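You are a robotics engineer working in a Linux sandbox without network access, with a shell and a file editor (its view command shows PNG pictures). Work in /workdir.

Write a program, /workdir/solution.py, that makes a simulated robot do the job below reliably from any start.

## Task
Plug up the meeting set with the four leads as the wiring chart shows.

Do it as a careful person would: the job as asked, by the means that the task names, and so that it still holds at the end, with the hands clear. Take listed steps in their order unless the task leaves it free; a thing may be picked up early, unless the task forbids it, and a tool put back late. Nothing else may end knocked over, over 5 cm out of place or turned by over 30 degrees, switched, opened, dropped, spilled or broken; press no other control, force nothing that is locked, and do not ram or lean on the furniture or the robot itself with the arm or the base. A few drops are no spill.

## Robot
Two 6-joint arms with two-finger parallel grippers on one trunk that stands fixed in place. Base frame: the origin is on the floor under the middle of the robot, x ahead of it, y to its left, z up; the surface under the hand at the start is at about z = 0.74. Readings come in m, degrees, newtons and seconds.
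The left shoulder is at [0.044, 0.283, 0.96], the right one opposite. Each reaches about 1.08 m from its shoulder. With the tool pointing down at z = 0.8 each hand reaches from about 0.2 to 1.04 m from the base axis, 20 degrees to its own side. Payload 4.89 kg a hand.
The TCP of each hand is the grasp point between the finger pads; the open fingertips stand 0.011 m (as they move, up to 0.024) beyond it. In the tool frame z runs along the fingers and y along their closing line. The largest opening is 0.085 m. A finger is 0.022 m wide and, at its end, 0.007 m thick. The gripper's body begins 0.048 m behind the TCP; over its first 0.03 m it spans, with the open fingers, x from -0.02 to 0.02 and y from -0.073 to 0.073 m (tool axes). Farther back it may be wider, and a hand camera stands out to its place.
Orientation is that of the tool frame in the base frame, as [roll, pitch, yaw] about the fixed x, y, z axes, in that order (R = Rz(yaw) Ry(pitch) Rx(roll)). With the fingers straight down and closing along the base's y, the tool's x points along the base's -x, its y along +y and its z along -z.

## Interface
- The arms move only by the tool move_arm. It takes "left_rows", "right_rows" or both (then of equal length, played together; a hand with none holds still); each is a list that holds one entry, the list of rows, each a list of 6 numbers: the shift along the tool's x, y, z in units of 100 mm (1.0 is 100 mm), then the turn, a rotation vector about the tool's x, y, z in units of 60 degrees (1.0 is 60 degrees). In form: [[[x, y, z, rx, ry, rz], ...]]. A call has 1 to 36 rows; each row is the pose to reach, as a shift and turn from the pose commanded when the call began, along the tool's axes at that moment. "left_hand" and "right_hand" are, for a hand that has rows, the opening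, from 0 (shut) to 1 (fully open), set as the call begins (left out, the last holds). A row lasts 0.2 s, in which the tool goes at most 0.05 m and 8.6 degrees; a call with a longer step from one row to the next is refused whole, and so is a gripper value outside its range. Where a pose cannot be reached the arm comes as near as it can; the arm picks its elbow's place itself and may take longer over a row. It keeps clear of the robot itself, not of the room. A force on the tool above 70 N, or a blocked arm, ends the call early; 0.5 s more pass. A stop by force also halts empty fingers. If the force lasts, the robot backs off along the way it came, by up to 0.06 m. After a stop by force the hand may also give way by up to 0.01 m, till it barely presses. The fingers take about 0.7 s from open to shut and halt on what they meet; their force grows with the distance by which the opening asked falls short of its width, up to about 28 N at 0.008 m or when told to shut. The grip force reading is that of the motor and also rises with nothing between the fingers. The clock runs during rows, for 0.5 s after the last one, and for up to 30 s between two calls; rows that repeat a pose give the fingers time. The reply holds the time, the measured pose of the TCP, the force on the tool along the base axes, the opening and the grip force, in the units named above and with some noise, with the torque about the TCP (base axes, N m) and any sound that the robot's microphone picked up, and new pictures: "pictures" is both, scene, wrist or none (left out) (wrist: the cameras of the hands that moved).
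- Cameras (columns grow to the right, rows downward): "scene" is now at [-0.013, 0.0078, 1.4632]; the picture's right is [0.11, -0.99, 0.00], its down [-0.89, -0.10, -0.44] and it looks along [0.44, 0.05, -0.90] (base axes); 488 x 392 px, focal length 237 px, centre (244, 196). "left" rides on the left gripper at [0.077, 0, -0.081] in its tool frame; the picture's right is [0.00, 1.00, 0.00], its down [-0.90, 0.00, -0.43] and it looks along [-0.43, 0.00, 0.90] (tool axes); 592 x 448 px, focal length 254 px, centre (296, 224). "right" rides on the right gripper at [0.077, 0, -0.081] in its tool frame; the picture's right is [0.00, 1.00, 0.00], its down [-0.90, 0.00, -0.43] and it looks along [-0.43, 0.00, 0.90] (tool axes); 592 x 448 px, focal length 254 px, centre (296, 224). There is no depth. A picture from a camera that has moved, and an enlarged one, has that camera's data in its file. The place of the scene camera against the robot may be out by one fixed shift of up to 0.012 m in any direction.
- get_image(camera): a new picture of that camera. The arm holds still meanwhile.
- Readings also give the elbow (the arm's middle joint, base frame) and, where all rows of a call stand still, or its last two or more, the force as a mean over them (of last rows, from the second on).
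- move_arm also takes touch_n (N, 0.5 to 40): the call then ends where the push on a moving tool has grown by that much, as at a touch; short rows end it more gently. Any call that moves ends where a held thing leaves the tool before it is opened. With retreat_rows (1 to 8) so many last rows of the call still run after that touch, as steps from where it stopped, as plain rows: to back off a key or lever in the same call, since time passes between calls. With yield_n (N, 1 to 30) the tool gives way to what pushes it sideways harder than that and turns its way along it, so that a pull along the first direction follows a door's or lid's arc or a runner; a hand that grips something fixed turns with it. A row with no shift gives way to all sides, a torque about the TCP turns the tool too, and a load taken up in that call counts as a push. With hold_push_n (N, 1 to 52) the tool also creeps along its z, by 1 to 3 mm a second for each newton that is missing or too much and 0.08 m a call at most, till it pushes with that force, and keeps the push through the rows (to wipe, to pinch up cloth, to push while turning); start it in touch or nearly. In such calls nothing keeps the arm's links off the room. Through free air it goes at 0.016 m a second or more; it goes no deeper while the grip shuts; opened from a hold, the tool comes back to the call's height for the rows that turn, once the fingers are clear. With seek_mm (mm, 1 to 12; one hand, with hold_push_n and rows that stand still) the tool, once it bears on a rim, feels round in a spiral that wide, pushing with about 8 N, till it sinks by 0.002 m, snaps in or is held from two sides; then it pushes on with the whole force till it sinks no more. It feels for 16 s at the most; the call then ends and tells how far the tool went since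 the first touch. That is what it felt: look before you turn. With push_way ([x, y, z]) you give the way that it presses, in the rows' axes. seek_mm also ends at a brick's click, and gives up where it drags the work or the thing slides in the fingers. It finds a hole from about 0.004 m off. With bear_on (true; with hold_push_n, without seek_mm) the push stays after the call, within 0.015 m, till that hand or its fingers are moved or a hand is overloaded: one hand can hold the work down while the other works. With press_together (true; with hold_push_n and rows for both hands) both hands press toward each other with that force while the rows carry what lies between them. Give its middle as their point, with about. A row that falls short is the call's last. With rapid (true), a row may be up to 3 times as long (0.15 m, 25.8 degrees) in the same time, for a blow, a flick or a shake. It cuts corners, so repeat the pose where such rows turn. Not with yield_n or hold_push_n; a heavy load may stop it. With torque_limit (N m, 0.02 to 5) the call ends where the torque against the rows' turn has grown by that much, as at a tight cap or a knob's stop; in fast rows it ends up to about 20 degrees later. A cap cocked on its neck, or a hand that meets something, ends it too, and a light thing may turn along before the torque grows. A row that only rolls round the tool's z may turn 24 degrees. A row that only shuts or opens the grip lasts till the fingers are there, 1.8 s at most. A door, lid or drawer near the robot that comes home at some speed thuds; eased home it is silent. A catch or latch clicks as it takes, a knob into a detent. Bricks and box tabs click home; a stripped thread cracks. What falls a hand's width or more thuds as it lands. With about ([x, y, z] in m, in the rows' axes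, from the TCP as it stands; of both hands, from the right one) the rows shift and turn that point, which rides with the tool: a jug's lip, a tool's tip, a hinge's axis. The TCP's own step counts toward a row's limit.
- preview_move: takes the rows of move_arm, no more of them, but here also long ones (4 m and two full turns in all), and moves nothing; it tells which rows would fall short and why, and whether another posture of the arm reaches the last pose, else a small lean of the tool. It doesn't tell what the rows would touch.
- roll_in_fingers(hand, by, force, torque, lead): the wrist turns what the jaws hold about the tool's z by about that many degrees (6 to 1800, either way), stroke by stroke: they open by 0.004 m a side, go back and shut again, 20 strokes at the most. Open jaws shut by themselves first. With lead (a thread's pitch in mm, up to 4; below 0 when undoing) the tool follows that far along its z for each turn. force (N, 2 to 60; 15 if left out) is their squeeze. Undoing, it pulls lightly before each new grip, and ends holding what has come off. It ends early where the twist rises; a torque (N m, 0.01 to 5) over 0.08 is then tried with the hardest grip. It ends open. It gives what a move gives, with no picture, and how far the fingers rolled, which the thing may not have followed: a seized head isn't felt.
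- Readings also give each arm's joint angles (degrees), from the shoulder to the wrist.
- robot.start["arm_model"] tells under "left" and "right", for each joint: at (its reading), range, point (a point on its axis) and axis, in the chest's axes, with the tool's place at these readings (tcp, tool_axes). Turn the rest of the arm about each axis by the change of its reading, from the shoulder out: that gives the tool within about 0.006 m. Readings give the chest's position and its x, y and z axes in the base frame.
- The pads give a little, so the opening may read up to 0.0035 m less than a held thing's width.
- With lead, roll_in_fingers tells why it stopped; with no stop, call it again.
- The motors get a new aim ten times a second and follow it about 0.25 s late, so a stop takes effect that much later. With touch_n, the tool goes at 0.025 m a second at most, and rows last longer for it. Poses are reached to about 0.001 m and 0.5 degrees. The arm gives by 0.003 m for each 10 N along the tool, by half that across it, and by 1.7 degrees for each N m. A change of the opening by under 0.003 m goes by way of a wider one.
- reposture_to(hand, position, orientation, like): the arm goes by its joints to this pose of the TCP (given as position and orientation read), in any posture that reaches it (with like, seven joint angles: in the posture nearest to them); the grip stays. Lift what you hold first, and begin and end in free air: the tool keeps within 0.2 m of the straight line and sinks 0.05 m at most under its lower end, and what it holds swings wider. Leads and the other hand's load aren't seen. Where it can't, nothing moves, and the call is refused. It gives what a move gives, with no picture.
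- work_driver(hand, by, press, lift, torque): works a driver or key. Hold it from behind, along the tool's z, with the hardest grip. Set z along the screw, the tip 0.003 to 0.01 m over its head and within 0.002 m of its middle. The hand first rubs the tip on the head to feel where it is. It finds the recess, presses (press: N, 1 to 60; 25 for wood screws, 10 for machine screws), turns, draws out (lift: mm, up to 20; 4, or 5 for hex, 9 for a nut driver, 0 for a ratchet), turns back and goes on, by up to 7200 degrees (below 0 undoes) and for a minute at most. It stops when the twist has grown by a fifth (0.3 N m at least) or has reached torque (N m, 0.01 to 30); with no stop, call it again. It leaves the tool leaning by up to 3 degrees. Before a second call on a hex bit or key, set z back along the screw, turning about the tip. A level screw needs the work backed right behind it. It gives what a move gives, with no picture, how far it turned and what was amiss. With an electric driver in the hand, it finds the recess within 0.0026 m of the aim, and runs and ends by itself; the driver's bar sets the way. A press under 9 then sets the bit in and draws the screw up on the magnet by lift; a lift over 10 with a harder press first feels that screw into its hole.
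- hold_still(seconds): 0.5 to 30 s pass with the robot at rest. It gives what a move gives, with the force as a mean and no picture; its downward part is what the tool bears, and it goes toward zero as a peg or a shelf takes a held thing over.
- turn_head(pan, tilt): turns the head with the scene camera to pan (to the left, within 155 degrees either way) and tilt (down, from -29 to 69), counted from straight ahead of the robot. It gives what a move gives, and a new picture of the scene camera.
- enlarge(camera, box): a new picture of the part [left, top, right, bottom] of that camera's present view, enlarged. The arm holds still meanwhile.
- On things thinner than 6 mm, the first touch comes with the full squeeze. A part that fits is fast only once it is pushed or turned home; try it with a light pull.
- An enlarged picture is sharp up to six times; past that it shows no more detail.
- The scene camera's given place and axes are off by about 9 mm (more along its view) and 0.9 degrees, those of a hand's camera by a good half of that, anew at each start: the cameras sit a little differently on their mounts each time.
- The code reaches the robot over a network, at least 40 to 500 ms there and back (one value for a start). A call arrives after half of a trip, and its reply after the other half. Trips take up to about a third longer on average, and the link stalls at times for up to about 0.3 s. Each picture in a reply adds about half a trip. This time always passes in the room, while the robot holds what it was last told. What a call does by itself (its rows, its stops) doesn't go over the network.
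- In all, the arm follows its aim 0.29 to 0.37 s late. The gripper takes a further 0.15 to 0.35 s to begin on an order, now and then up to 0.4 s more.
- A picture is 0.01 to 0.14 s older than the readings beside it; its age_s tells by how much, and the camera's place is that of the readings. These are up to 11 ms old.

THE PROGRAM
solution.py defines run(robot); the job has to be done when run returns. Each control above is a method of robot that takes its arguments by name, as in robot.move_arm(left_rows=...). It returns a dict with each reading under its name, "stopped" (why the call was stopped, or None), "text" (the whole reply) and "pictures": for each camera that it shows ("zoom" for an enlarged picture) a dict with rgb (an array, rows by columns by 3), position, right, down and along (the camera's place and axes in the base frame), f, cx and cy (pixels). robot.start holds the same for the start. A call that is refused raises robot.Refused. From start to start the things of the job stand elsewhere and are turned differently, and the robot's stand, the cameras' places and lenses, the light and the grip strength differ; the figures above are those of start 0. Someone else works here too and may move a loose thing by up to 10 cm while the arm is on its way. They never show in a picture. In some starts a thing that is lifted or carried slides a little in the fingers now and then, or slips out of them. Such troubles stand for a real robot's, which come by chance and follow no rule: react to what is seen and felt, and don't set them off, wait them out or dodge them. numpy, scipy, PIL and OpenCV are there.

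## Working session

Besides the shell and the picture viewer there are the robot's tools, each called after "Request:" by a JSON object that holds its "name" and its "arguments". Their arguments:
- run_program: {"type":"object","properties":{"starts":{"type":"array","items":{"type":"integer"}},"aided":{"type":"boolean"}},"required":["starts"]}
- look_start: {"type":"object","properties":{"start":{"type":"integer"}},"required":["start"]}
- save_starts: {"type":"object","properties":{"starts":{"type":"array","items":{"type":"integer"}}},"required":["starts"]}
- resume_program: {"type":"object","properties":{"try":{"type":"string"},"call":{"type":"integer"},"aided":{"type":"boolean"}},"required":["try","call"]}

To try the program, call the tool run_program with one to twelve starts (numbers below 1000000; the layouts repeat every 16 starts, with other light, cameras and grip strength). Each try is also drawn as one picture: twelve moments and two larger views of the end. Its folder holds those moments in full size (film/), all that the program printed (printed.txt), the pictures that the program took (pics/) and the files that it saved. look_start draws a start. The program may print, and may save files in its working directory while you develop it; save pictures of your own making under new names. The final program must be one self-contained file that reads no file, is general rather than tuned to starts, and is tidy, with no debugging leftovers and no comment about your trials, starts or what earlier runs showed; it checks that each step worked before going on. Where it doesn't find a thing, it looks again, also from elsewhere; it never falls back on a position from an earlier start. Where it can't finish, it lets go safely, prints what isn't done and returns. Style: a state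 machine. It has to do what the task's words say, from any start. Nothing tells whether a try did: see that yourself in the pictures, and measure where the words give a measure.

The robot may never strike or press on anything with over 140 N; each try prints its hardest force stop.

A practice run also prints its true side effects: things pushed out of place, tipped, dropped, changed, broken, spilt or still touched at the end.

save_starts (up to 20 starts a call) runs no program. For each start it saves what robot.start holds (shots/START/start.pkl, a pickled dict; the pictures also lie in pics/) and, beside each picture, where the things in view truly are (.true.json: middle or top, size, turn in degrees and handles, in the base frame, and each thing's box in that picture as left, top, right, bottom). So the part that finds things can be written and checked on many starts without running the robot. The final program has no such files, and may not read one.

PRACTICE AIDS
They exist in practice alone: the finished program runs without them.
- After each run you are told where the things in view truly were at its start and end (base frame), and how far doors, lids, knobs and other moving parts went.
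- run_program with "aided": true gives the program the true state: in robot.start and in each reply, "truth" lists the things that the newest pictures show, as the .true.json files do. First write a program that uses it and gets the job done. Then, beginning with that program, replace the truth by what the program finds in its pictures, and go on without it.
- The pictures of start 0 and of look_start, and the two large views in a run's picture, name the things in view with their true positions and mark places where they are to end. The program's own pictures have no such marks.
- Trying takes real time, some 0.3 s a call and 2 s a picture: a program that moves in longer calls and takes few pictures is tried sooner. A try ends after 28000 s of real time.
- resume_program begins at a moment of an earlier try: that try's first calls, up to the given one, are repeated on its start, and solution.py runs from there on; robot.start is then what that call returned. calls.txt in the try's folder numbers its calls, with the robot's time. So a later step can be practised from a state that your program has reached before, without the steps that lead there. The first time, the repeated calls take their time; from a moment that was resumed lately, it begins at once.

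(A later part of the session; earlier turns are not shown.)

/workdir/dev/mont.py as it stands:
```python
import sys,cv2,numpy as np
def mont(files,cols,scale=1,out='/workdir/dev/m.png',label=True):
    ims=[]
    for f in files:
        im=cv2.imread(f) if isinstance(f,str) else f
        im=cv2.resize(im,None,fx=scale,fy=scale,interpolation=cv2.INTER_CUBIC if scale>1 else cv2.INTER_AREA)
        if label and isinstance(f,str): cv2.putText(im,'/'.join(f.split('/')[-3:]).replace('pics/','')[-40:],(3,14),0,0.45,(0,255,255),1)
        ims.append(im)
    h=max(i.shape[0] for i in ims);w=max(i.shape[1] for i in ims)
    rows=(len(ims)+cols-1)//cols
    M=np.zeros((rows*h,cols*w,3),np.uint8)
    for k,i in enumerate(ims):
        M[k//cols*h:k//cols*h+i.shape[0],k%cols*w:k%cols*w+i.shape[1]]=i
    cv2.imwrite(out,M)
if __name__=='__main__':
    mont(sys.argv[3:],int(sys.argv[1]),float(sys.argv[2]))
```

```bash
cd /workdir; cat > dev/base.py <<'E'
import numpy as np, cv2, pickle, time
from scipy.spatial.transform import Rotation as Rot
def rpy(o): return Rot.from_euler('xyz',o,degrees=True).as_matrix()
DOWN=rpy([180,0,180])
def Rz(d): return Rot.from_euler('z',d,degrees=True).as_matrix()
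def Ry(d): return Rot.from_euler('y',d,degrees=True).as_matrix()
def Rx(d): return Rot.from_euler('x',d,degrees=True).as_matrix()
class Bot:
    def __init__(s,robot):
        s.r=robot; s.last=robot.start
        s.cmd={h:(np.array(s.last[h+'_position']),rpy(s.last[h+'_orientation'])) for h in('left','right')}
        s.n=0
    def meas(s,h): return np.array(s.last[h+'_position']),rpy(s.last[h+'_orientation'])
    def go(s,h,p,R=None,step=0.04,grip=None,hold=0,**kw):
        p0,R0=s.cmd[h]; p=np.array(p,float); R=R0 if R is None else R
        d=R0.T@(p-p0); rv=Rot.from_matrix(R0.T@R).as_rotvec(degrees=True)
        n=int(max(1,np.ceil(np.linalg.norm(d)/step),np.ceil(np.linalg.norm(rv)/8)))
        rows=[list(map(float,np.r_[d*10,rv/60]*k/n)) for k in range(1,n+1)]
        rows+= [rows[-1]]*hold
        a={h+'_rows':[rows]}
        if grip is not None: a[h+'_hand']=grip
        s.last=s.r.move_arm(**a,**kw)
        s.cmd[h]=(p,R)
        if s.last['stopped']: s.cmd[h]=s.meas(h)
        print(h,'go',np.round(p,4),'->',s.last[h+'_position'],s.last[h+'_orientation'],'F',s.last[h+'_ft_force'],'T',s.last[h+'_ft_torque'],'w',s.last[h+'_gripper_width'],s.last[h+'_finger_force'],s.last['stopped'])
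        return s.last
    def keep(s,name,rep):
        pickle.dump(rep,open(name+'.pkl','wb'))
E
cat dev/base.py > solution.py; cat >> solution.py <<'E'
def run(robot):
    b=Bot(robot)
    print(robot.start.keys())
    b.go('right',[0.45,-0.35,1.0],DOWN)
    r=robot.enlarge(camera='scene',box=[200,30,350,150]); print(r['text']); print({k:v for k,v in r['pictures']['zoom'].items() if k!='rgb'}, r['pictures']['zoom']['rgb'].shape)
    r=robot.enlarge(camera='scene',box=[155,120,375,260])
    for y in (0.24,0.06):
        r=b.go('left',[0.40,y,0.86],Ry(-25)@DOWN,pictures='wrist')
        print(r['text'])
        r=b.go('left',[0.42,y,0.80],Ry(-25)@DOWN,pictures='wrist')
        r=robot.enlarge(camera='left',box=[196,100,396,250]); print({k:v for k,v in r['pictures']['zoom'].items() if k!='rgb'}, r['pictures']['zoom']['rgb'].shape)
    b.go('left',[0.35,0.3,0.95],DOWN)
    for y in (-0.2,):
        r=b.go('right',[0.40,y,0.86],Ry(-25)@DOWN,pictures='wrist')
        r=b.go('right',[0.42,y,0.80],Ry(-25)@DOWN,pictures='wrist')
        r=robot.enlarge(camera='right',box=[196,100,396,250])
E
```

```text
(no output)
```

Request:
{"name": "run_program", "arguments": {"starts": [0], "aided": true}}

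```text
start 0: the program ran to its end; ended at 21 s after 13 calls; force stops 0; side effects: none; picture: runs/003_start0/film.png
truly, at the start (base frame, m): blue lead middle [0.317, 0.065, 0.743]; blue plug middle [0.415, 0.101, 0.746], turned -85.0 degrees; blue plug middle [0.423, 0.011, 0.746], turned -85.0 degrees; yellow lead middle [0.237, 0.23, 0.743]; yellow plug middle [0.335, 0.28, 0.745], turned -87.0 degrees; yellow plug middle [0.34, 0.19, 0.745], turned -87.0 degrees; red lead middle [0.275, -0.165, 0.743]; red plug middle [0.385, -0.177, 0.745], turned -120.0 degrees; red plug middle [0.34, -0.255, 0.745], turned -120.0 degrees; green lead middle [0.236, -0.083, 0.745]; green plug middle [0.302, 0.006, 0.746], turned -60.0 degrees; green plug middle [0.347, -0.072, 0.746], turned -61.0 degrees; wiring chart middle [0.683, 0.0, 0.873], turned -103.0 degrees; grey travel mouse middle [0.51, -0.395, 0.751], turned -82.0 degrees
truly, at the end (base frame, m): blue lead middle [0.317, 0.065, 0.743]; blue plug middle [0.415, 0.101, 0.746], turned -85.0 degrees; blue plug middle [0.423, 0.011, 0.746], turned -85.0 degrees; yellow lead middle [0.237, 0.23, 0.743]; yellow plug middle [0.335, 0.28, 0.745], turned -87.0 degrees; yellow plug middle [0.34, 0.19, 0.745], turned -87.0 degrees; red lead middle [0.275, -0.165, 0.743]; red plug middle [0.385, -0.177, 0.745], turned -120.0 degrees; red plug middle [0.34, -0.255, 0.745], turned -120.0 degrees; green lead middle [0.236, -0.083, 0.745]; green plug middle [0.302, 0.006, 0.746], turned -60.0 degrees; green plug middle [0.347, -0.072, 0.746], turned -61.0 degrees; grey travel mouse middle [0.51, -0.395, 0.751], turned -82.0 degrees; blue mailer left inner wall middle [0.343, -0.401, 0.741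], turned to 0.0 degrees (shut 90.0, open 0.0); blue mailer left back ear middle [0.432, -0.479, 0.741], turned to 0.0 degrees (shut 90.0, open 0.0); blue mailer left outer wall middle [0.343, -0.47, 0.741], turned to -0.0 degrees (shut 90.0, open 0.0)
truly, parts that move: blue mailer left inner wall turns from 90 (shut) to 0 (open) degrees: 0 at the start, 0 to 0 on the way, 0 at the end; blue mailer left back ear turns from 90 (shut) to 0 (open) degrees: 0 at the start, 0 to 0 on the way, 0 at the end; blue mailer left wall top turns from 90 (shut) to 0 (open) degrees: 0 at the start, 0 to 0 on the way, 0 at the end; blue mailer left outer wall turns from 90 (shut) to 0 (open) degrees: -0 at the start, -0 to -0 on the way, -0 at the end
ht_gripper_width: 0.085
right_finger_force: 0.0
right_joint angles: [-9.6, -13.5, 0.0, 123.0, 109.5, 90.0, -9.6]
right_elbow: [-0.0356, -0.3944, 1.3725]
left joints allow a turn about the tool's z of: [180.0, -160.0]
chest position: [-0.0002, -0.0001, 0.96]
chest axes: [[1.0, 0.0, -0.0001], [0.0, 1.0, 0.0], [0.0001, 0.0, 1.0]]
head pan, tilt: [6.1, 63.6]
left go [0.42 0.24 0.8 ] -> [0.4193, 0.2402, 0.7999] [179.9, 24.8, 179.9] F [0.1, 0.1, -0.1] T [0.04, 0.03, -0.01] w 0.0852 0.1 None
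{'position': array([0.316 , 0.2403, 0.8416]), 'right': array([-3.e-04,  1.e+00,  3.e-04]), 'down': array([0.6382, 0.    , 0.7699]), 'along': array([ 7.699e-01,  5.000e-04, -6.382e-01]), 'f': 750.7, 'cx': 296.0, 'cy': 369.0, 'age_s': 0.037} (448, 592, 3)
left go [0.4  0.06 0.86] -> [0.3996, 0.0579, 0.8609] [179.7, 24.8, 180.0] F [0.2, -0.4, 0.8] T [0.03, 0.01, -0.01] w 0.0852 0.0 None
t: 10.7
left_position: [0.3996, 0.0579, 0.8609]
left_orientation: [179.7, 24.8, 180.0]
left_ft_force: [0.2, -0.4, 0.8]
left_ft_torque: [0.03, 0.01, -0.01]
left_gripper_width: 0.0852
left_finger_force: 0.0
left_joint angles: [38.8, 13.7, 0.0, 132.5, 165.9, 105.5, 36.2]
left_elbow: [0.1322, 0.3507, 1.3719]
right_position: [0.4477, -0.3497, 1.0003]
right_orientation: [180.0, 0.0, 180.0]
right_ft_force: [0.6, 0.5, -0.5]
right_ft_torque: [-0.03, -0.01, 0.01]
right_gripper_width: 0.085
right_finger_force: 0.1
right_joint angles: [-9.6, -13.4, 0.0, 123.0, 109.5, 90.0, -9.6]
right_elbow: [-0.0356, -0.3944, 1.3725]
left joints allow a turn about the tool's z of: [210.0, -140.0]
chest position: [-0.0002, -0.0002, 0.96]
chest axes: [[1.0, 0.0, 0.0], [0.0, 1.0, 0.0001], [0.0, -0.0001, 1.0]]
head pan, tilt: [6.1, 63.6]
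left go [0.42 0.06 0.8 ] -> [0.4188, 0.0594, 0.7999] [179.9, 24.8, -180.0] F [0.7, -1.1, 0.0] T [0.01, 0.02, 0.02] w 0.0852 0.0 None
{'position': array([0.315 , 0.0594, 0.8414]), 'right': array([-0.001,  1.   , -0.   ]), 'down': array([6.384e-01, 6.000e-04, 7.697e-01]), 'along': array([ 7.697e-01,  7.000e-04, -6.384e-01]), 'f': 750.7, 'cx': 296.0, 'cy': 369.0, 'age_s': 0.04} (448, 592, 3)
left go [0.35 0.3  0.95] -> [0.3485, 0.2993, 0.9496] [-179.9, 0.1, 179.9] F [0.5, -0.4, -0.5] T [-0.01, -0.01, -0.05] w 0.0852 0.1 None
right go [ 0.4  -0.2   0.86] -> [0.3986, -0.2023, 0.8598] [-179.9, 25.1, -180.0] F [-0.9, -0.9, 0.6] T [0.01, 0.0, 0.02] w 0.085 0.2 None
right go [ 0.42 -0.2   0.8 ] -> [0.4203, -0.2015, 0.8002] [-180.0, 25.0, -180.0] F [0.3, 0.1, -0.6] T [0.01, 0.01, -0.03] w 0.085 0.0 None
```

```bash
cd /workdir; ls -R runs/003_start0 | head -80; head -c 2500 runs/003_start0/printed.txt; cat runs/003_start0/calls.txt; python3 dev/mont.py 3 1 runs/003_start0/pics/00[1-9]*.png runs/003_start0/pics/01*.png
```

```text
runs/003_start0:
calls.txt
film
film.png
pics
printed.txt
solution.py

runs/003_start0/film:
00_0s.png
01_0s.png
02_6s.png
03_6s.png
04_6s.png
05_13s.png
06_13s.png
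07_19s.png
08_19s.png
09_19s.png
10_21s.png
11_21s.png

runs/003_start0/pics:
000_left.json
000_left.png
000_right.json
000_right.png
000_scene.json
000_scene.png
002_zoom.json
002_zoom.png
003_zoom.json
003_zoom.png
004_left.json
004_left.png
006_left.json
006_left.png
007_zoom.json
007_zoom.png
008_left.json
008_left.png
009_left.json
009_left.png
011_zoom.json
011_zoom.png
013_right.json
013_right.png
015_right.json
015_right.png
016_zoom.json
016_zoom.png
dict_keys(['stopped', 'text', 't', 'left_position', 'left_orientation', 'left_ft_force', 'left_ft_torque', 'left_gripper_width', 'left_finger_force', 'left_joint angles', 'left_elbow', 'right_position', 'right_orientation', 'right_ft_force', 'right_ft_torque', 'right_gripper_width', 'right_finger_force', 'right_joint angles', 'right_elbow', 'chest position', 'chest axes', 'head pan, tilt', 'truth', 'pictures', 'arm_model'])
right go [ 0.45 -0.35  1.  ] -> [0.4476, -0.35, 1.0003] [179.9, 0.1, 180.0] F [-1.1, 0.1, 0.1] T [0.07, -0.04, 0.01] w 0.085 0.0 None
3.25 times; it has an f, cx and cy of its own
{'position': array([-0.013 ,  0.0078,  1.4632]), 'right': array([ 0.106 , -0.9944,  0.    ]), 'down': array([-0.8908, -0.095 , -0.4443]), 'along': array([ 0.4418,  0.0471, -0.8959]), 'f': 771.7, 'cx': 143.1, 'cy': 540.9, 'age_s': 0.05} (392, 488, 3)
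left go [0.4  0.24 0.86] -> [0.4001, 0.2394, 0.8603] [179.9, 24.9, -180.0] F [-0.7, 0.3, -0.2] T [-0.02, 0.0, 0.02] w 0.0852 0.1 None
t: 6.0
left_position: [0.4001, 0.2394, 0.8603]
left_orientation: [179.9, 24.9, -180.0]
left_ft_force: [-0.7, 0.3, -0.2]
left_ft_torque: [-0.02, 0.0, 0.02]
left_gripper_width: 0.0852
left_finger_force: 0.1
left_joint angles: [10.6, -1.0, 0.0, 153.0, 176.6, 94.6, 9.7]
left_elbow: [0.0495, 0.4148, 1.3858]
right_position: [0.4479, -0.3498, 1.0003]
right_orientation: [180.0, 0.0, 180.0]
right_ft_force: [0.6, -0.7, 0.2]
right_ft_torque: [-0.01, 0.0, 0.01]
right_gripper_width: 0.085
right_finger_force: 0.0
right_joint angles: [-9.6, -13.5, 0.0, 123.0, 109.5, 90.0, -9.6]
right_elbow: [-0.0356, -0.3944, 1.3725]
left joints allow a turn about the tool's z of: [180.0, -160.0]
chest position: [-0.0002, -0.0001, 0.96]
chest axes: [[1.0, 0.0, -0.0001], [0.0, 1.0, 0.0], [0.0001, 0.0, 1.0]]
head pan, tilt: [6.1, 63.6]
left go [0.42 0.24 0.8 ] -> [0.4193, 0.2402, 0.7999] [179.9, 24.8, 179.9] F [0.1, 0.1, -0.1] T [0.04, 0.03, -0.01] w 0.0852 0.1 None
{'position': array([0.316 , 0.2403, 0.8416]), 'right': array([-3.e-04,  1.e+00,  3.e-04]), 'down': array([0.6382, 0.    , 0.7699]), 'along': array([ 7.699e-01,  5.000e-04, -6.382e-01]), 'f': 750.7, 'cx': 296.0, 'cy': 369.0, 'age_s': 0.037} (448, 592, 3)
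left go [0.4  0.06 0.86] -> [0.3996, 0.0579, 0.8609] [179.7, 24.8, 180.0] F [0.2, -0.4, 0.8] T [0.03, 0.01, -0.01] w 0.0852 0.0 None
t: 10.7
left_position: [0.3996, 0.0579, 0.8609]
left_orientation: [179.7, 24.8, 180.0]
left_ft_force: [0.2, -0.4, 0.8]
left_ft_torque: [0.03, 0.01, -0.01]
left_gripper_width:1 2.4 s move_arm
2 2.8 s enlarge
3 3.3 s enlarge
4 6.0 s move_arm
5 7.7 s move_arm
6 8.3 s enlarge
7 10.7 s move_arm
8 12.4 s move_arm
9 13.0 s enlarge
10 16.1 s move_arm
11 18.5 s move_arm
12 20.2 s move_arm
13 20.8 s enlarge
```

View /workdir/dev/m.png

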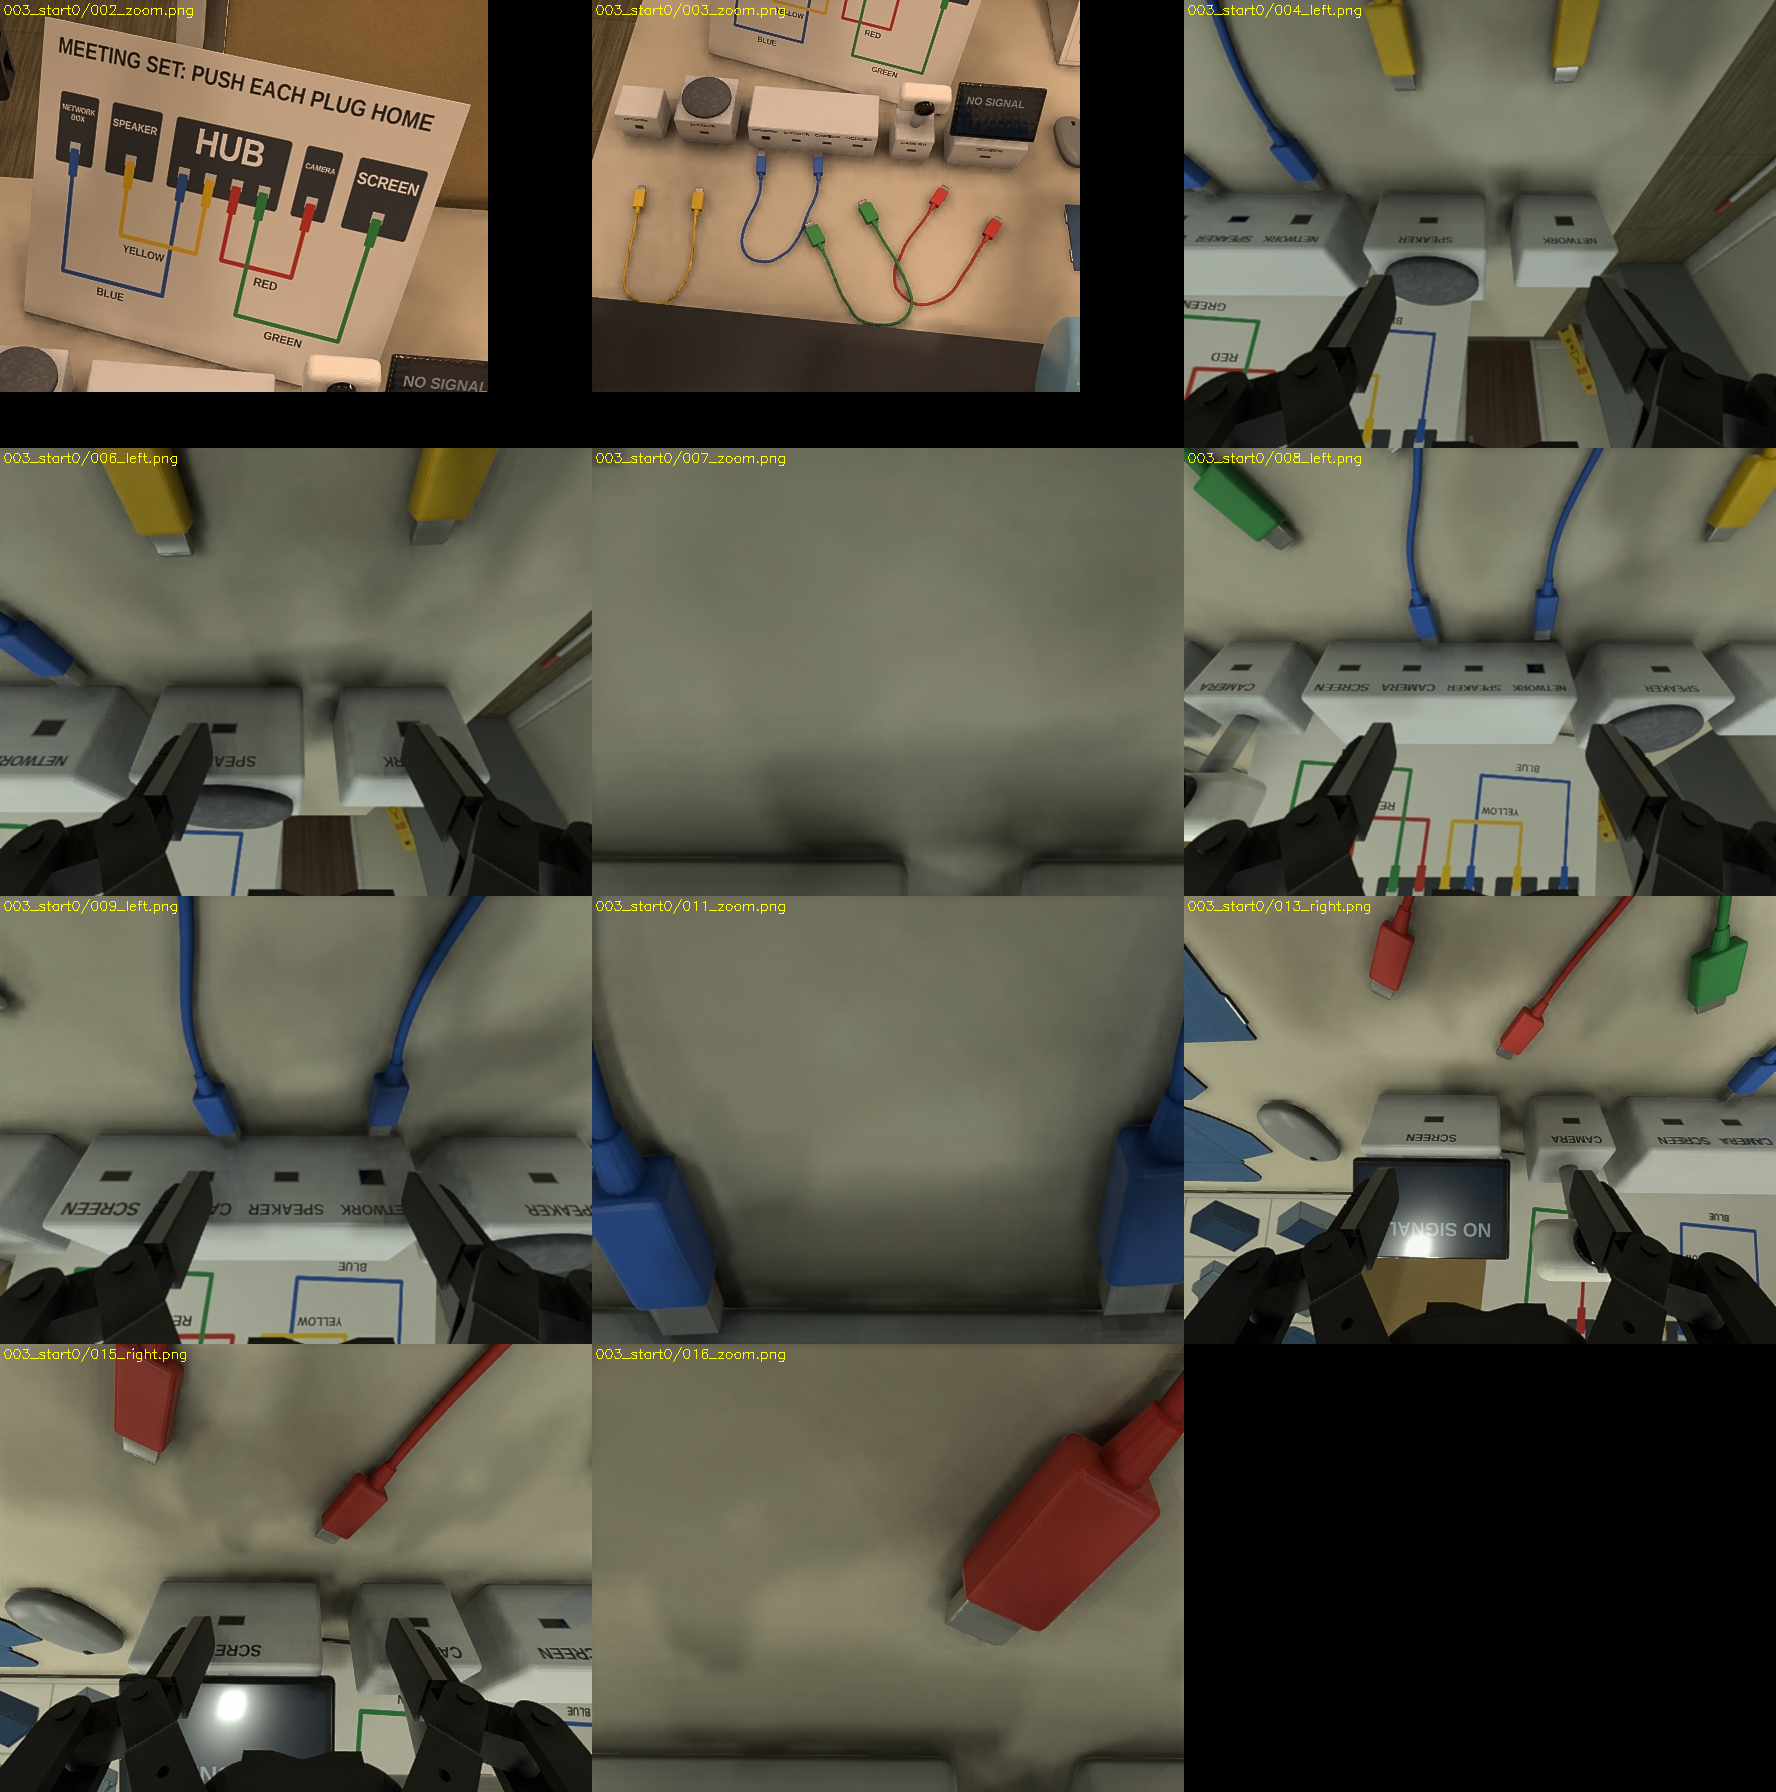

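```bash
cd /workdir; cat > dev/geo.py <<'E'
import json,cv2,numpy as np
def load(p):
    p=p.replace('.png','').replace('.json','')
    c=json.load(open(p+'.json')); c={k:(np.array(v) if isinstance(v,list) else v) for k,v in c.items()}
    c['rgb']=cv2.imread(p+'.png')[:,:,::-1].copy(); return c
def ray(c,u,v):
    d=c['right']*(u-c['cx'])/c['f']+c['down']*(v-c['cy'])/c['f']+c['along']; return d/np.linalg.norm(d)
def proj(c,P):
    d=np.array(P)-c['position']; z=d@c['along']
    return np.stack([c['cx']+c['f']*(d@c['right'])/z,c['cy']+c['f']*(d@c['down'])/z],-1)
def tri(obs):
    A=np.zeros((3,3));b=np.zeros(3)
    for c,u,v in obs:
        d=ray(c,u,v);M=np.eye(3)-np.outer(d,d);A+=M;b+=M@c['position']
    return np.linalg.solve(A,b)
E
python3 - <<'E'
import sys; sys.path.insert(0,'dev')
from geo import *
P='runs/003_start0/pics/'
a,b,c,d,e,f=[load(P+n) for n in('004_left','006_left','008_left','009_left','013_right','015_right')]
print('speaker',tri([(a,1428-1184,220),(b,224,728-448),(c,1660-1184,669-448),(d,541,1178-896)]))
print('net',tri([(a,1563-1184,220),(b,408,728-448)]))
print('hub1',tri([(a,1299-1184,219),(b,50,727-448),(c,1535-1184,668-448),(d,371,1177-896)]))
print('hub2',tri([(a,1238-1184,219),(c,1473-1184,668-448),(d,286,1177-896)]))
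print('hub4',tri([(c,1349-1184,668-448),(d,117,1177-896)]))
print('screen',tri([(e,1434-1184,1119-896),(f,231,1620-1344)]))
print('cam',tri([(e,1570-1184,1120-896),(f,417,1621-1344)]))
E
```

```text
speaker [0.44685894 0.19929278 0.77432737]
net [0.44436658 0.30307716 0.77550174]
hub1 [0.44494835 0.10123159 0.77481228]
hub2 [0.44441573 0.05342003 0.77522449]
hub4 [ 0.44656675 -0.04309098  0.77422079]
screen [ 0.45296537 -0.24048258  0.7690225 ]
cam [ 0.45407956 -0.12864313  0.76888245]
```

```bash
cd /workdir; cat >> dev/base.py <<'E'
def proj(c,P):
    d=np.array(P)-c['position']; z=d@c['along']
    return np.stack([c['cx']+c['f']*(d@c['right'])/z,c['cy']+c['f']*(d@c['down'])/z],-1)
CAMP=np.array([0.077,0,-0.081]); CAMR=np.array([[0,1,0],[-0.9027,0,-0.4303],[-0.4303,0,0.9027]])
def zoom(b,h,P,k=6):
    p,R=b.meas(h)
    c=dict(position=p+R@CAMP,right=R@CAMR[0],down=R@CAMR[1],along=R@CAMR[2],f=253.6,cx=296,cy=224)
    u,v=proj(c,P); w,hh=296/k,224/k
    u=np.clip(u,w,592-w); v=np.clip(v,hh,448-hh)
    return b.r.enlarge(camera=h,box=[float(u-w),float(v-hh),float(u+w),float(v+hh)])
E
cat dev/base.py > solution.py; cat >> solution.py <<'E'
def run(robot):
    b=Bot(robot)
    b.go('right',[0.40,-0.4,1.0],DOWN)
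    S=dict(net=[0.449,0.303,0.772],spk=[0.449,0.2,0.772],h1=[0.449,0.101,0.772],h2=[0.449,0.053,0.772],h3=[0.449,0.005,0.772],h4=[0.449,-0.043,0.772])
    b.go('left',[0.38,0.25,0.9],DOWN)
    for n in('net','spk','h1','h4'):
        s=np.array(S[n])
        r=b.go('left',s+[-0.03,0,0.025],Ry(-50)@DOWN,hold=2,pictures='wrist')
        zoom(b,'left',s,5)
    # calibration views
    c=np.array([0.449,0.14,0.772])
    for yaw,lean,d in((0,10,0.06),(35,20,0.06),(-35,20,0.06),(0,45,0.08),(25,0,0.1),(-25,0,0.1)):
        R=Rz(yaw)@Ry(-lean)@DOWN
        b.go('left',c+np.array([-0.04,0,0.04])-R[:,2]*d*0.5,R,hold=3,pictures='wrist')
    for P in([0.335,0.28,0.745],[0.415,0.101,0.746],[0.302,0.006,0.746]):
        P=np.array(P)
        b.go('left',P+[0.06,0,0.13],DOWN)
        b.go('left',P+[0.0,0,0.05],DOWN,hold=2,pictures='wrist'); zoom(b,'left',P,3)
        b.go('left',P+[0.0,0,0.13],DOWN)
    for P in([0.302,0.006,0.746],[0.335,0.28,0.745],[0.415,0.011,0.746]):
        P=np.array(P)
        b.go('left',P+[-0.02,0,0.13],Rz(-90)@DOWN)
        b.go('left',P+[-0.02,0.0,0.07],Rz(-90)@Ry(-35)@DOWN,hold=2,pictures='wrist'); zoom(b,'left',P,4)
        b.go('left',P+[-0.02,0,0.13],Rz(-90)@DOWN)
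E
```

```text
(no output)
```

Request:
{"name": "run_program", "arguments": {"starts": [0], "aided": true}}

```text
start 0: the program ran to its end; ended at 80 s after 40 calls; force stops 0; side effects: none; picture: runs/004_start0/film.png
truly, at the start (base frame, m): blue lead middle [0.317, 0.065, 0.743]; blue plug middle [0.415, 0.101, 0.746], turned -85.0 degrees; blue plug middle [0.423, 0.011, 0.746], turned -85.0 degrees; yellow lead middle [0.237, 0.23, 0.743]; yellow plug middle [0.335, 0.28, 0.745], turned -87.0 degrees; yellow plug middle [0.34, 0.19, 0.745], turned -87.0 degrees; red lead middle [0.275, -0.165, 0.743]; red plug middle [0.385, -0.177, 0.745], turned -120.0 degrees; red plug middle [0.34, -0.255, 0.745], turned -120.0 degrees; green lead middle [0.236, -0.083, 0.745]; green plug middle [0.302, 0.006, 0.746], turned -60.0 degrees; green plug middle [0.347, -0.072, 0.746], turned -61.0 degrees; wiring chart middle [0.683, 0.0, 0.873], turned -103.0 degrees; grey travel mouse middle [0.51, -0.395, 0.751], turned -82.0 degrees
truly, at the end (base frame, m): blue lead middle [0.317, 0.065, 0.743]; blue plug middle [0.415, 0.101, 0.746], turned -85.0 degrees; blue plug middle [0.423, 0.011, 0.746], turned -85.0 degrees; yellow lead middle [0.237, 0.23, 0.743]; yellow plug middle [0.335, 0.28, 0.745], turned -87.0 degrees; yellow plug middle [0.34, 0.19, 0.745], turned -87.0 degrees; red lead middle [0.275, -0.165, 0.743]; red plug middle [0.385, -0.177, 0.745], turned -120.0 degrees; red plug middle [0.34, -0.255, 0.745], turned -120.0 degrees; green lead middle [0.236, -0.083, 0.745]; green plug middle [0.302, 0.006, 0.746], turned -60.0 degrees; green plug middle [0.347, -0.072, 0.746], turned -61.0 degrees; blue mailer left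 inner wall middle [0.343, -0.401, 0.741], turned to 0.0 degrees (shut 90.0, open 0.0); blue mailer left wall top middle [0.343, -0.435, 0.741], turned to 0.0 degrees (shut 90.0, open 0.0); blue mailer left back ear middle [0.432, -0.479, 0.741], turned to 0.0 degrees (shut 90.0, open 0.0); blue mailer left outer wall middle [0.343, -0.47, 0.741], turned to -0.0 degrees (shut 90.0, open 0.0)
truly, parts that move: blue mailer left inner wall turns from 90 (shut) to 0 (open) degrees: 0 at the start, 0 to 0 on the way, 0 at the end; blue mailer left wall top turns from 90 (shut) to 0 (open) degrees: 0 at the start, 0 to 0 on the way, 0 at the end; blue mailer left back ear turns from 90 (shut) to 0 (open) degrees: 0 at the start, 0 to 0 on the way, 0 at the end; blue mailer left outer wall turns from 90 (shut) to 0 (open) degrees: -0 at the start, -0 to -0 on the way, -0 at the end
0, -0.01] w 0.0852 0.1 None
left go [0.395 0.28  0.875] -> [0.4093, 0.2579, 0.9274] [-179.6, -22.3, -180.0] F [-0.7, 0.2, -0.2] T [-0.03, 0.03, 0.02] w 0.0852 0.2 None
left go [0.335 0.28  0.795] -> [0.3236, 0.2569, 0.8737] [-179.8, -22.4, 180.0] F [-0.7, -0.8, -0.3] T [0.01, 0.02, -0.02] w 0.0852 0.1 None
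left go [0.335 0.28  0.875] -> [0.3535, 0.258, 0.9482] [-179.8, -22.3, 179.9] F [-0.4, -0.2, 0.3] T [0.02, -0.01, -0.04] w 0.0852 0.1 None
left go [0.475 0.101 0.876] -> [0.4817, 0.0795, 0.8949] [-180.0, -22.5, 179.9] F [0.0, 0.4, 0.5] T [-0.01, -0.01, -0.01] w 0.0852 0.1 None
left go [0.415 0.101 0.796] -> [0.3964, 0.0771, 0.845] [-179.8, -22.4, 179.9] F [0.0, -0.2, 0.0] T [0.0, -0.01, -0.01] w 0.0852 0.0 None
left go [0.415 0.101 0.876] -> [0.4277, 0.0765, 0.9176] [-179.8, -22.3, 179.9] F [-0.4, -0.2, 0.2] T [0.0, 0.01, 0.0] w 0.0852 0.1 None
left go [0.362 0.006 0.876] -> [0.3785, -0.0181, 0.9397] [-180.0, -22.3, -180.0] F [0.0, 0.8, 0.0] T [0.04, 0.0, 0.01] w 0.0852 0.0 None
left go [0.302 0.006 0.796] -> [0.2929, -0.0161, 0.8875] [-179.8, -22.4, 179.9] F [-0.1, -0.5, 0.2] T [0.01, 0.01, 0.02] w 0.0852 0.0 None
left go [0.302 0.006 0.876] -> [0.3239, -0.0175, 0.9602] [-179.8, -22.3, 180.0] F [1.0, -0.4, -0.4] T [0.02, -0.01, 0.03] w 0.0852 0.0 None
left go [0.282 0.006 0.876] -> [0.3041, -0.0172, 0.9686] [-157.6, -0.1, 90.1] F [-0.3, -1.0, 1.0] T [0.0, 0.01, -0.01] w 0.0852 0.1 None
left go [0.282 0.006 0.816] -> [0.2814, -0.0168, 0.9138] [-153.5, 32.0, 104.9] F [-0.5, -0.3, -0.4] T [0.01, 0.01, 0.0] w 0.0852 0.0 None
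left go [0.282 0.006 0.876] -> [0.3041, -0.0159, 0.9698] [-157.7, 0.2, 90.1] F [-0.8, -0.4, -0.3] T [0.02, -0.01, 0.03] w 0.0852 0.0 None
left go [0.315 0.28  0.875] -> [0.3355, 0.2562, 0.9541] [-157.7, 0.5, 90.2] F [0.4, -0.1, 0.2] T [-0.01, 0.01, 0.02] w 0.0852 0.1 None
left go [0.315 0.28  0.815] -> [0.3111, 0.2555, 0.8995] [-153.5, 31.9, 104.9] F [-0.4, -0.8, 0.4] T [-0.03, 0.0, 0.01] w 0.0852 0.0 None
left go [0.315 0.28  0.875] -> [0.3355, 0.2563, 0.9558] [-157.7, -0.1, 90.1] F [-0.5, 0.7, 0.9] T [0.0, 0.0, 0.0] w 0.0852 0.1 None
left go [0.395 0.011 0.876] -> [0.4099, -0.013, 0.9248] [-157.7, -0.2, 90.0] F [0.8, -0.7, -0.1] T [0.04, 0.01, -0.04] w 0.0852 0.1 None
left go [0.395 0.011 0.816] -> [0.3863, -0.0128, 0.8702] [-153.5, 32.1, 104.8] F [0.4, -0.3, 0.5] T [0.0, -0.04, 0.02] w 0.0852 0.0 None
left go [0.395 0.011 0.876] -> [0.4092, -0.0134, 0.9253] [-157.5, 0.1, 89.9] F [0.3, 0.9, 0.2] T [0.01, 0.03, 0.02] w 0.0852 0.1 None
```

```bash
cd /workdir; head -24 runs/004_start0/printed.txt; python3 dev/mont.py 3 1 $(ls runs/004_start0/pics/*.png | sed -n 4,15p)
```

```text
right go [ 0.4 -0.4  1. ] -> [0.3976, -0.3991, 1.002] [179.8, 0.1, -180.0] F [1.4, -0.7, 0.4] T [0.02, -0.04, -0.02] w 0.085 0.0 None
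left go [0.38 0.25 0.9 ] -> [0.3798, 0.2499, 0.9003] [180.0, 0.1, 180.0] F [-0.9, 0.3, -0.3] T [-0.02, -0.01, 0.02] w 0.0852 0.1 None
left go [0.419 0.303 0.797] -> [0.4014, 0.2799, 0.8431] [-180.0, 27.7, 179.9] F [-0.1, 0.1, -0.2] T [0.04, 0.02, -0.01] w 0.0852 0.1 None
left go [0.419 0.2   0.797] -> [0.401, 0.175, 0.8456] [-180.0, 27.7, 179.9] F [-0.4, -0.2, -1.1] T [0.02, 0.02, -0.02] w 0.0852 0.0 None
left go [0.419 0.101 0.797] -> [0.4002, 0.0769, 0.8434] [-180.0, 27.7, 179.9] F [0.2, 0.3, 0.5] T [-0.04, 0.01, 0.02] w 0.0852 0.0 None
left go [ 0.419 -0.043  0.797] -> [0.4026, -0.0651, 0.8438] [-180.0, 27.7, 179.9] F [0.4, -0.5, 0.5] T [-0.01, 0.0, 0.0] w 0.0852 0.0 None
left go [0.4038 0.14   0.8415] -> [0.4032, 0.1148, 0.8903] [-179.9, -12.1, 180.0] F [-0.6, -0.2, 0.2] T [0.0, 0.02, -0.02] w 0.0852 0.0 None
left go [0.4006 0.1341 0.8402] -> [0.4, 0.1106, 0.8904] [167.5, 1.3, -147.5] F [-0.5, 0.2, 0.2] T [0.01, -0.03, -0.01] w 0.0852 0.1 None
left go [0.4006 0.1459 0.8402] -> [0.4008, 0.1227, 0.8908] [-167.1, 1.4, 147.5] F [-0.5, -0.5, -0.3] T [0.04, -0.01, 0.03] w 0.0852 0.0 None
left go [0.3807 0.14   0.8403] -> [0.3825, 0.1171, 0.8982] [-179.7, 22.7, -179.8] F [0.4, -0.1, -0.5] T [-0.01, -0.01, -0.01] w 0.0852 0.0 None
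left go [0.409 0.14  0.862] -> [0.417, 0.1164, 0.907] [170.2, -20.1, -153.3] F [0.6, -0.1, -0.1] T [-0.02, -0.04, -0.01] w 0.0852 0.1 None
left go [0.409 0.14  0.862] -> [0.4164, 0.1164, 0.908] [-170.1, -20.2, 153.3] F [-0.5, 1.0, -0.9] T [0.02, 0.0, -0.01] w 0.0852 0.1 None
left go [0.395 0.28  0.875] -> [0.4093, 0.2579, 0.9274] [-179.6, -22.3, -180.0] F [-0.7, 0.2, -0.2] T [-0.03, 0.03, 0.02] w 0.0852 0.2 None
left go [0.335 0.28  0.795] -> [0.3236, 0.2569, 0.8737] [-179.8, -22.4, 180.0] F [-0.7, -0.8, -0.3] T [0.01, 0.02, -0.02] w 0.0852 0.1 None
left go [0.335 0.28  0.875] -> [0.3535, 0.258, 0.9482] [-179.8, -22.3, 179.9] F [-0.4, -0.2, 0.3] T [0.02, -0.01, -0.04] w 0.0852 0.1 None
left go [0.475 0.101 0.876] -> [0.4817, 0.0795, 0.8949] [-180.0, -22.5, 179.9] F [0.0, 0.4, 0.5] T [-0.01, -0.01, -0.01] w 0.0852 0.1 None
left go [0.415 0.101 0.796] -> [0.3964, 0.0771, 0.845] [-179.8, -22.4, 179.9] F [0.0, -0.2, 0.0] T [0.0, -0.01, -0.01] w 0.0852 0.0 None
left go [0.415 0.101 0.876] -> [0.4277, 0.0765, 0.9176] [-179.8, -22.3, 179.9] F [-0.4, -0.2, 0.2] T [0.0, 0.01, 0.0] w 0.0852 0.1 None
left go [0.362 0.006 0.876] -> [0.3785, -0.0181, 0.9397] [-180.0, -22.3, -180.0] F [0.0, 0.8, 0.0] T [0.04, 0.0, 0.01] w 0.0852 0.0 None
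left go [0.302 0.006 0.796] -> [0.2929, -0.0161, 0.8875] [-179.8, -22.4, 179.9] F [-0.1, -0.5, 0.2] T [0.01, 0.01, 0.02] w 0.0852 0.0 None
left go [0.302 0.006 0.876] -> [0.3239, -0.0175, 0.9602] [-179.8, -22.3, 180.0] F [1.0, -0.4, -0.4] T [0.02, -0.01, 0.03] w 0.0852 0.0 None
left go [0.282 0.006 0.876] -> [0.3041, -0.0172, 0.9686] [-157.6, -0.1, 90.1] F [-0.3, -1.0, 1.0] T [0.0, 0.01, -0.01] w 0.0852 0.1 None
left go [0.282 0.006 0.816] -> [0.2814, -0.0168, 0.9138] [-153.5, 32.0, 104.9] F [-0.5, -0.3, -0.4] T [0.01, 0.01, 0.0] w 0.0852 0.0 None
left go [0.282 0.006 0.876] -> [0.3041, -0.0159, 0.9698] [-157.7, 0.2, 90.1] F [-0.8, -0.4, -0.3] T [0.02, -0.01, 0.03] w 0.0852 0.0 None
```

View /workdir/dev/m.png

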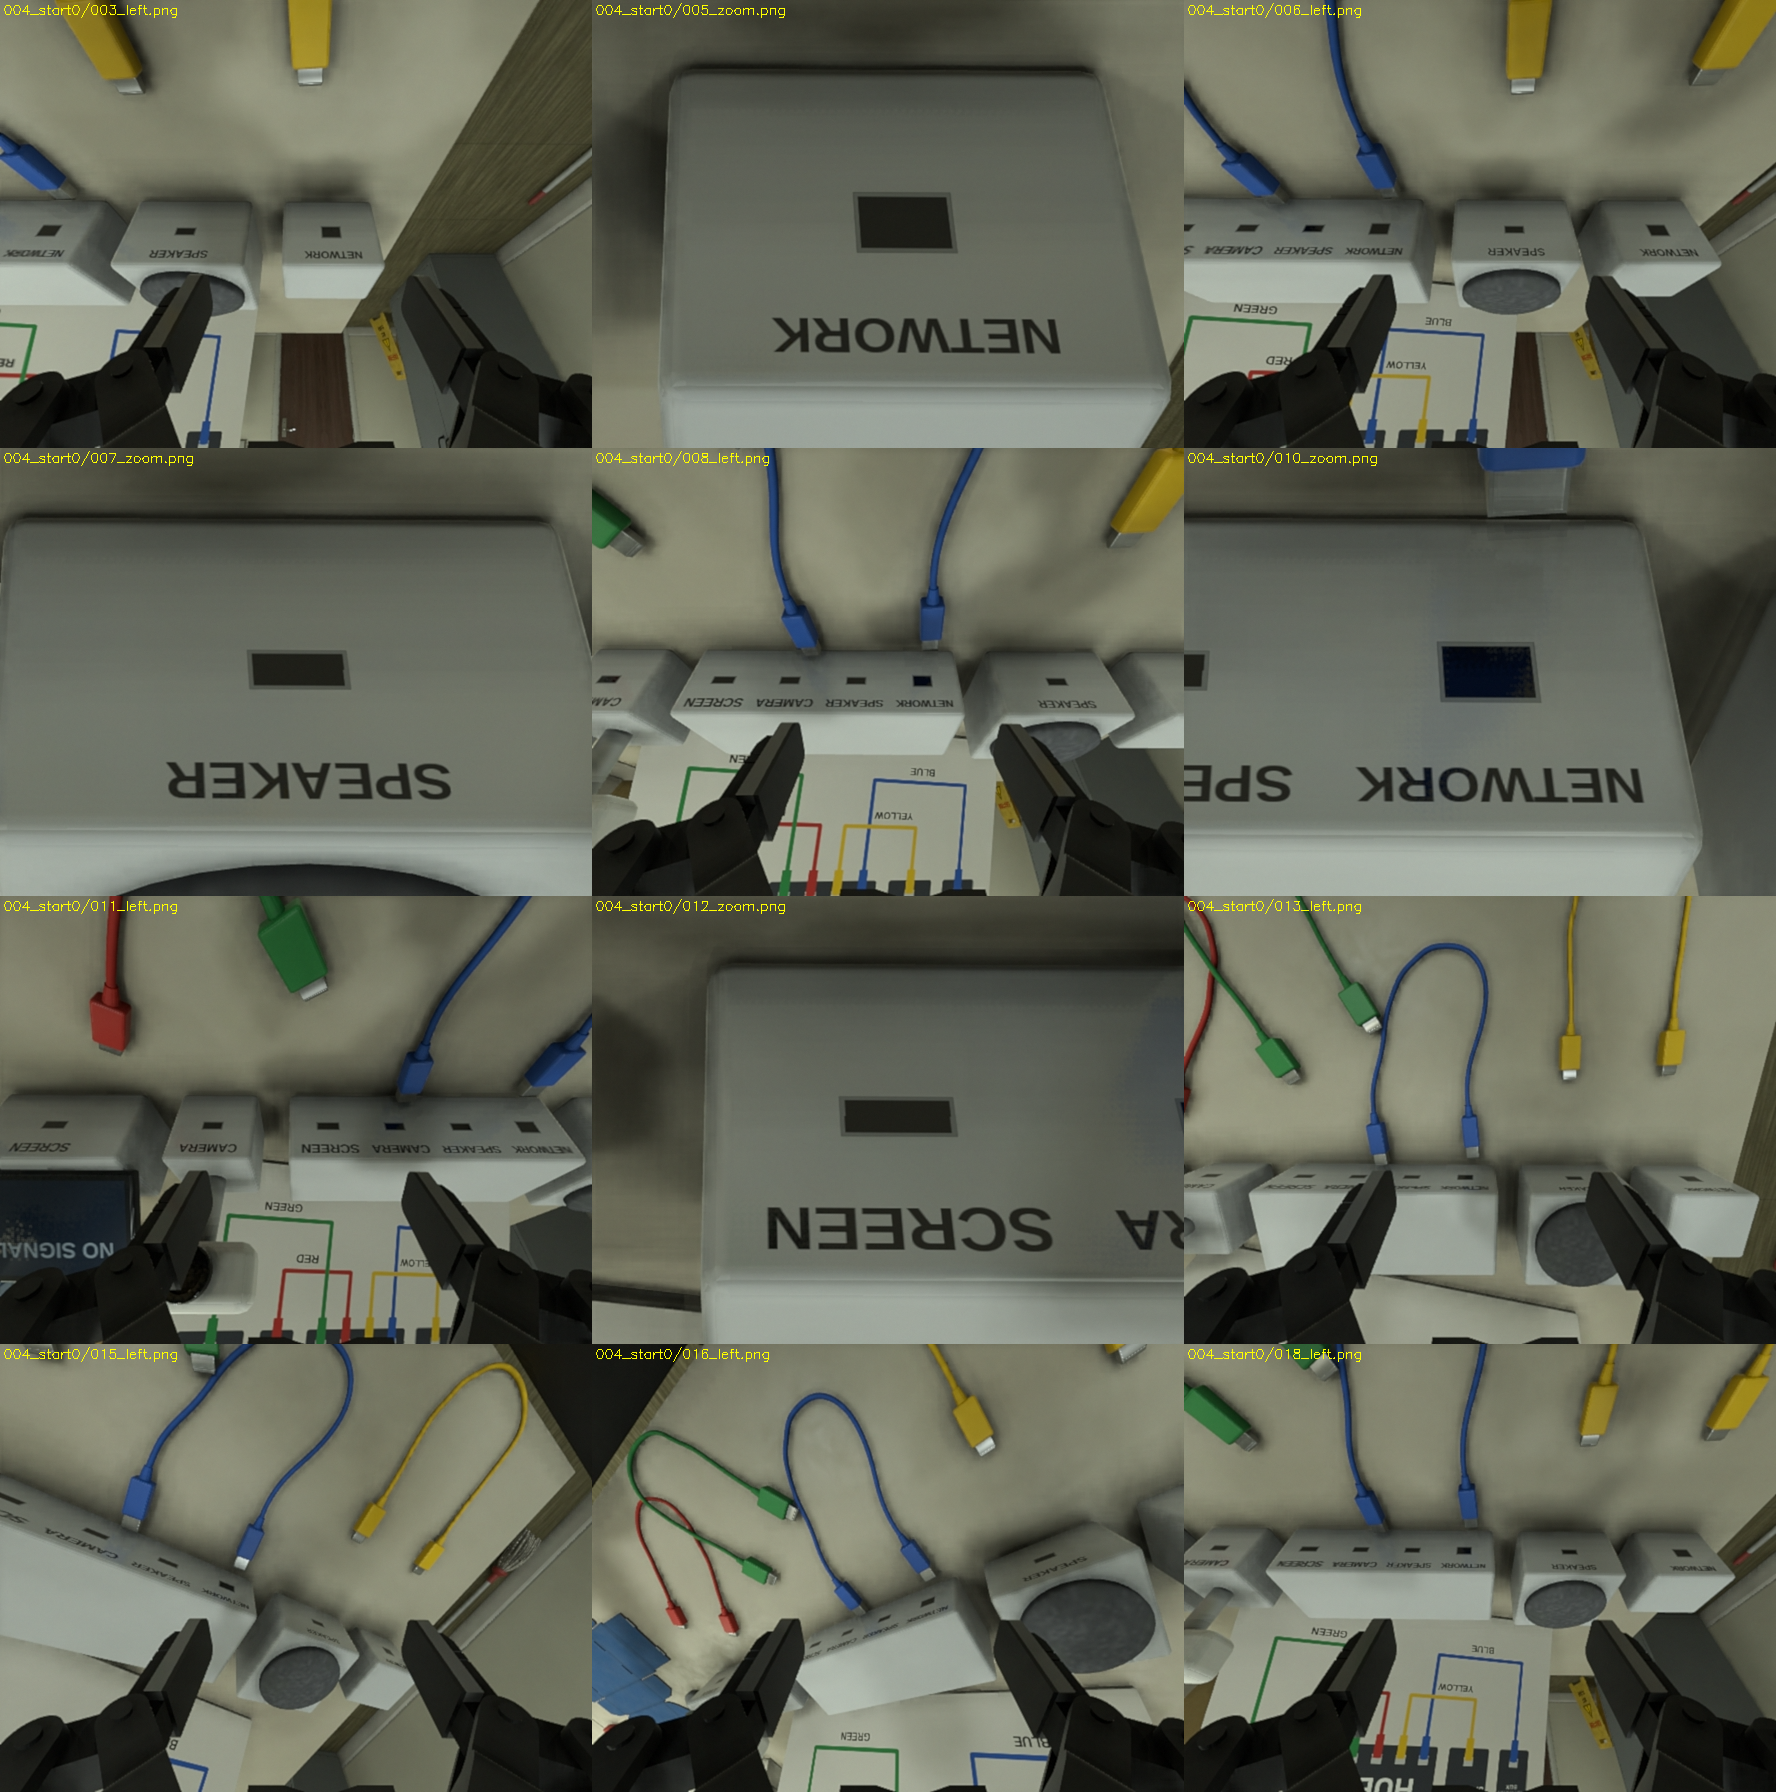

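```bash
cd /workdir; python3 dev/mont.py 3 1 $(ls runs/004_start0/pics/*.png | sed -n 16,30p)
```

```text
(no output)
```

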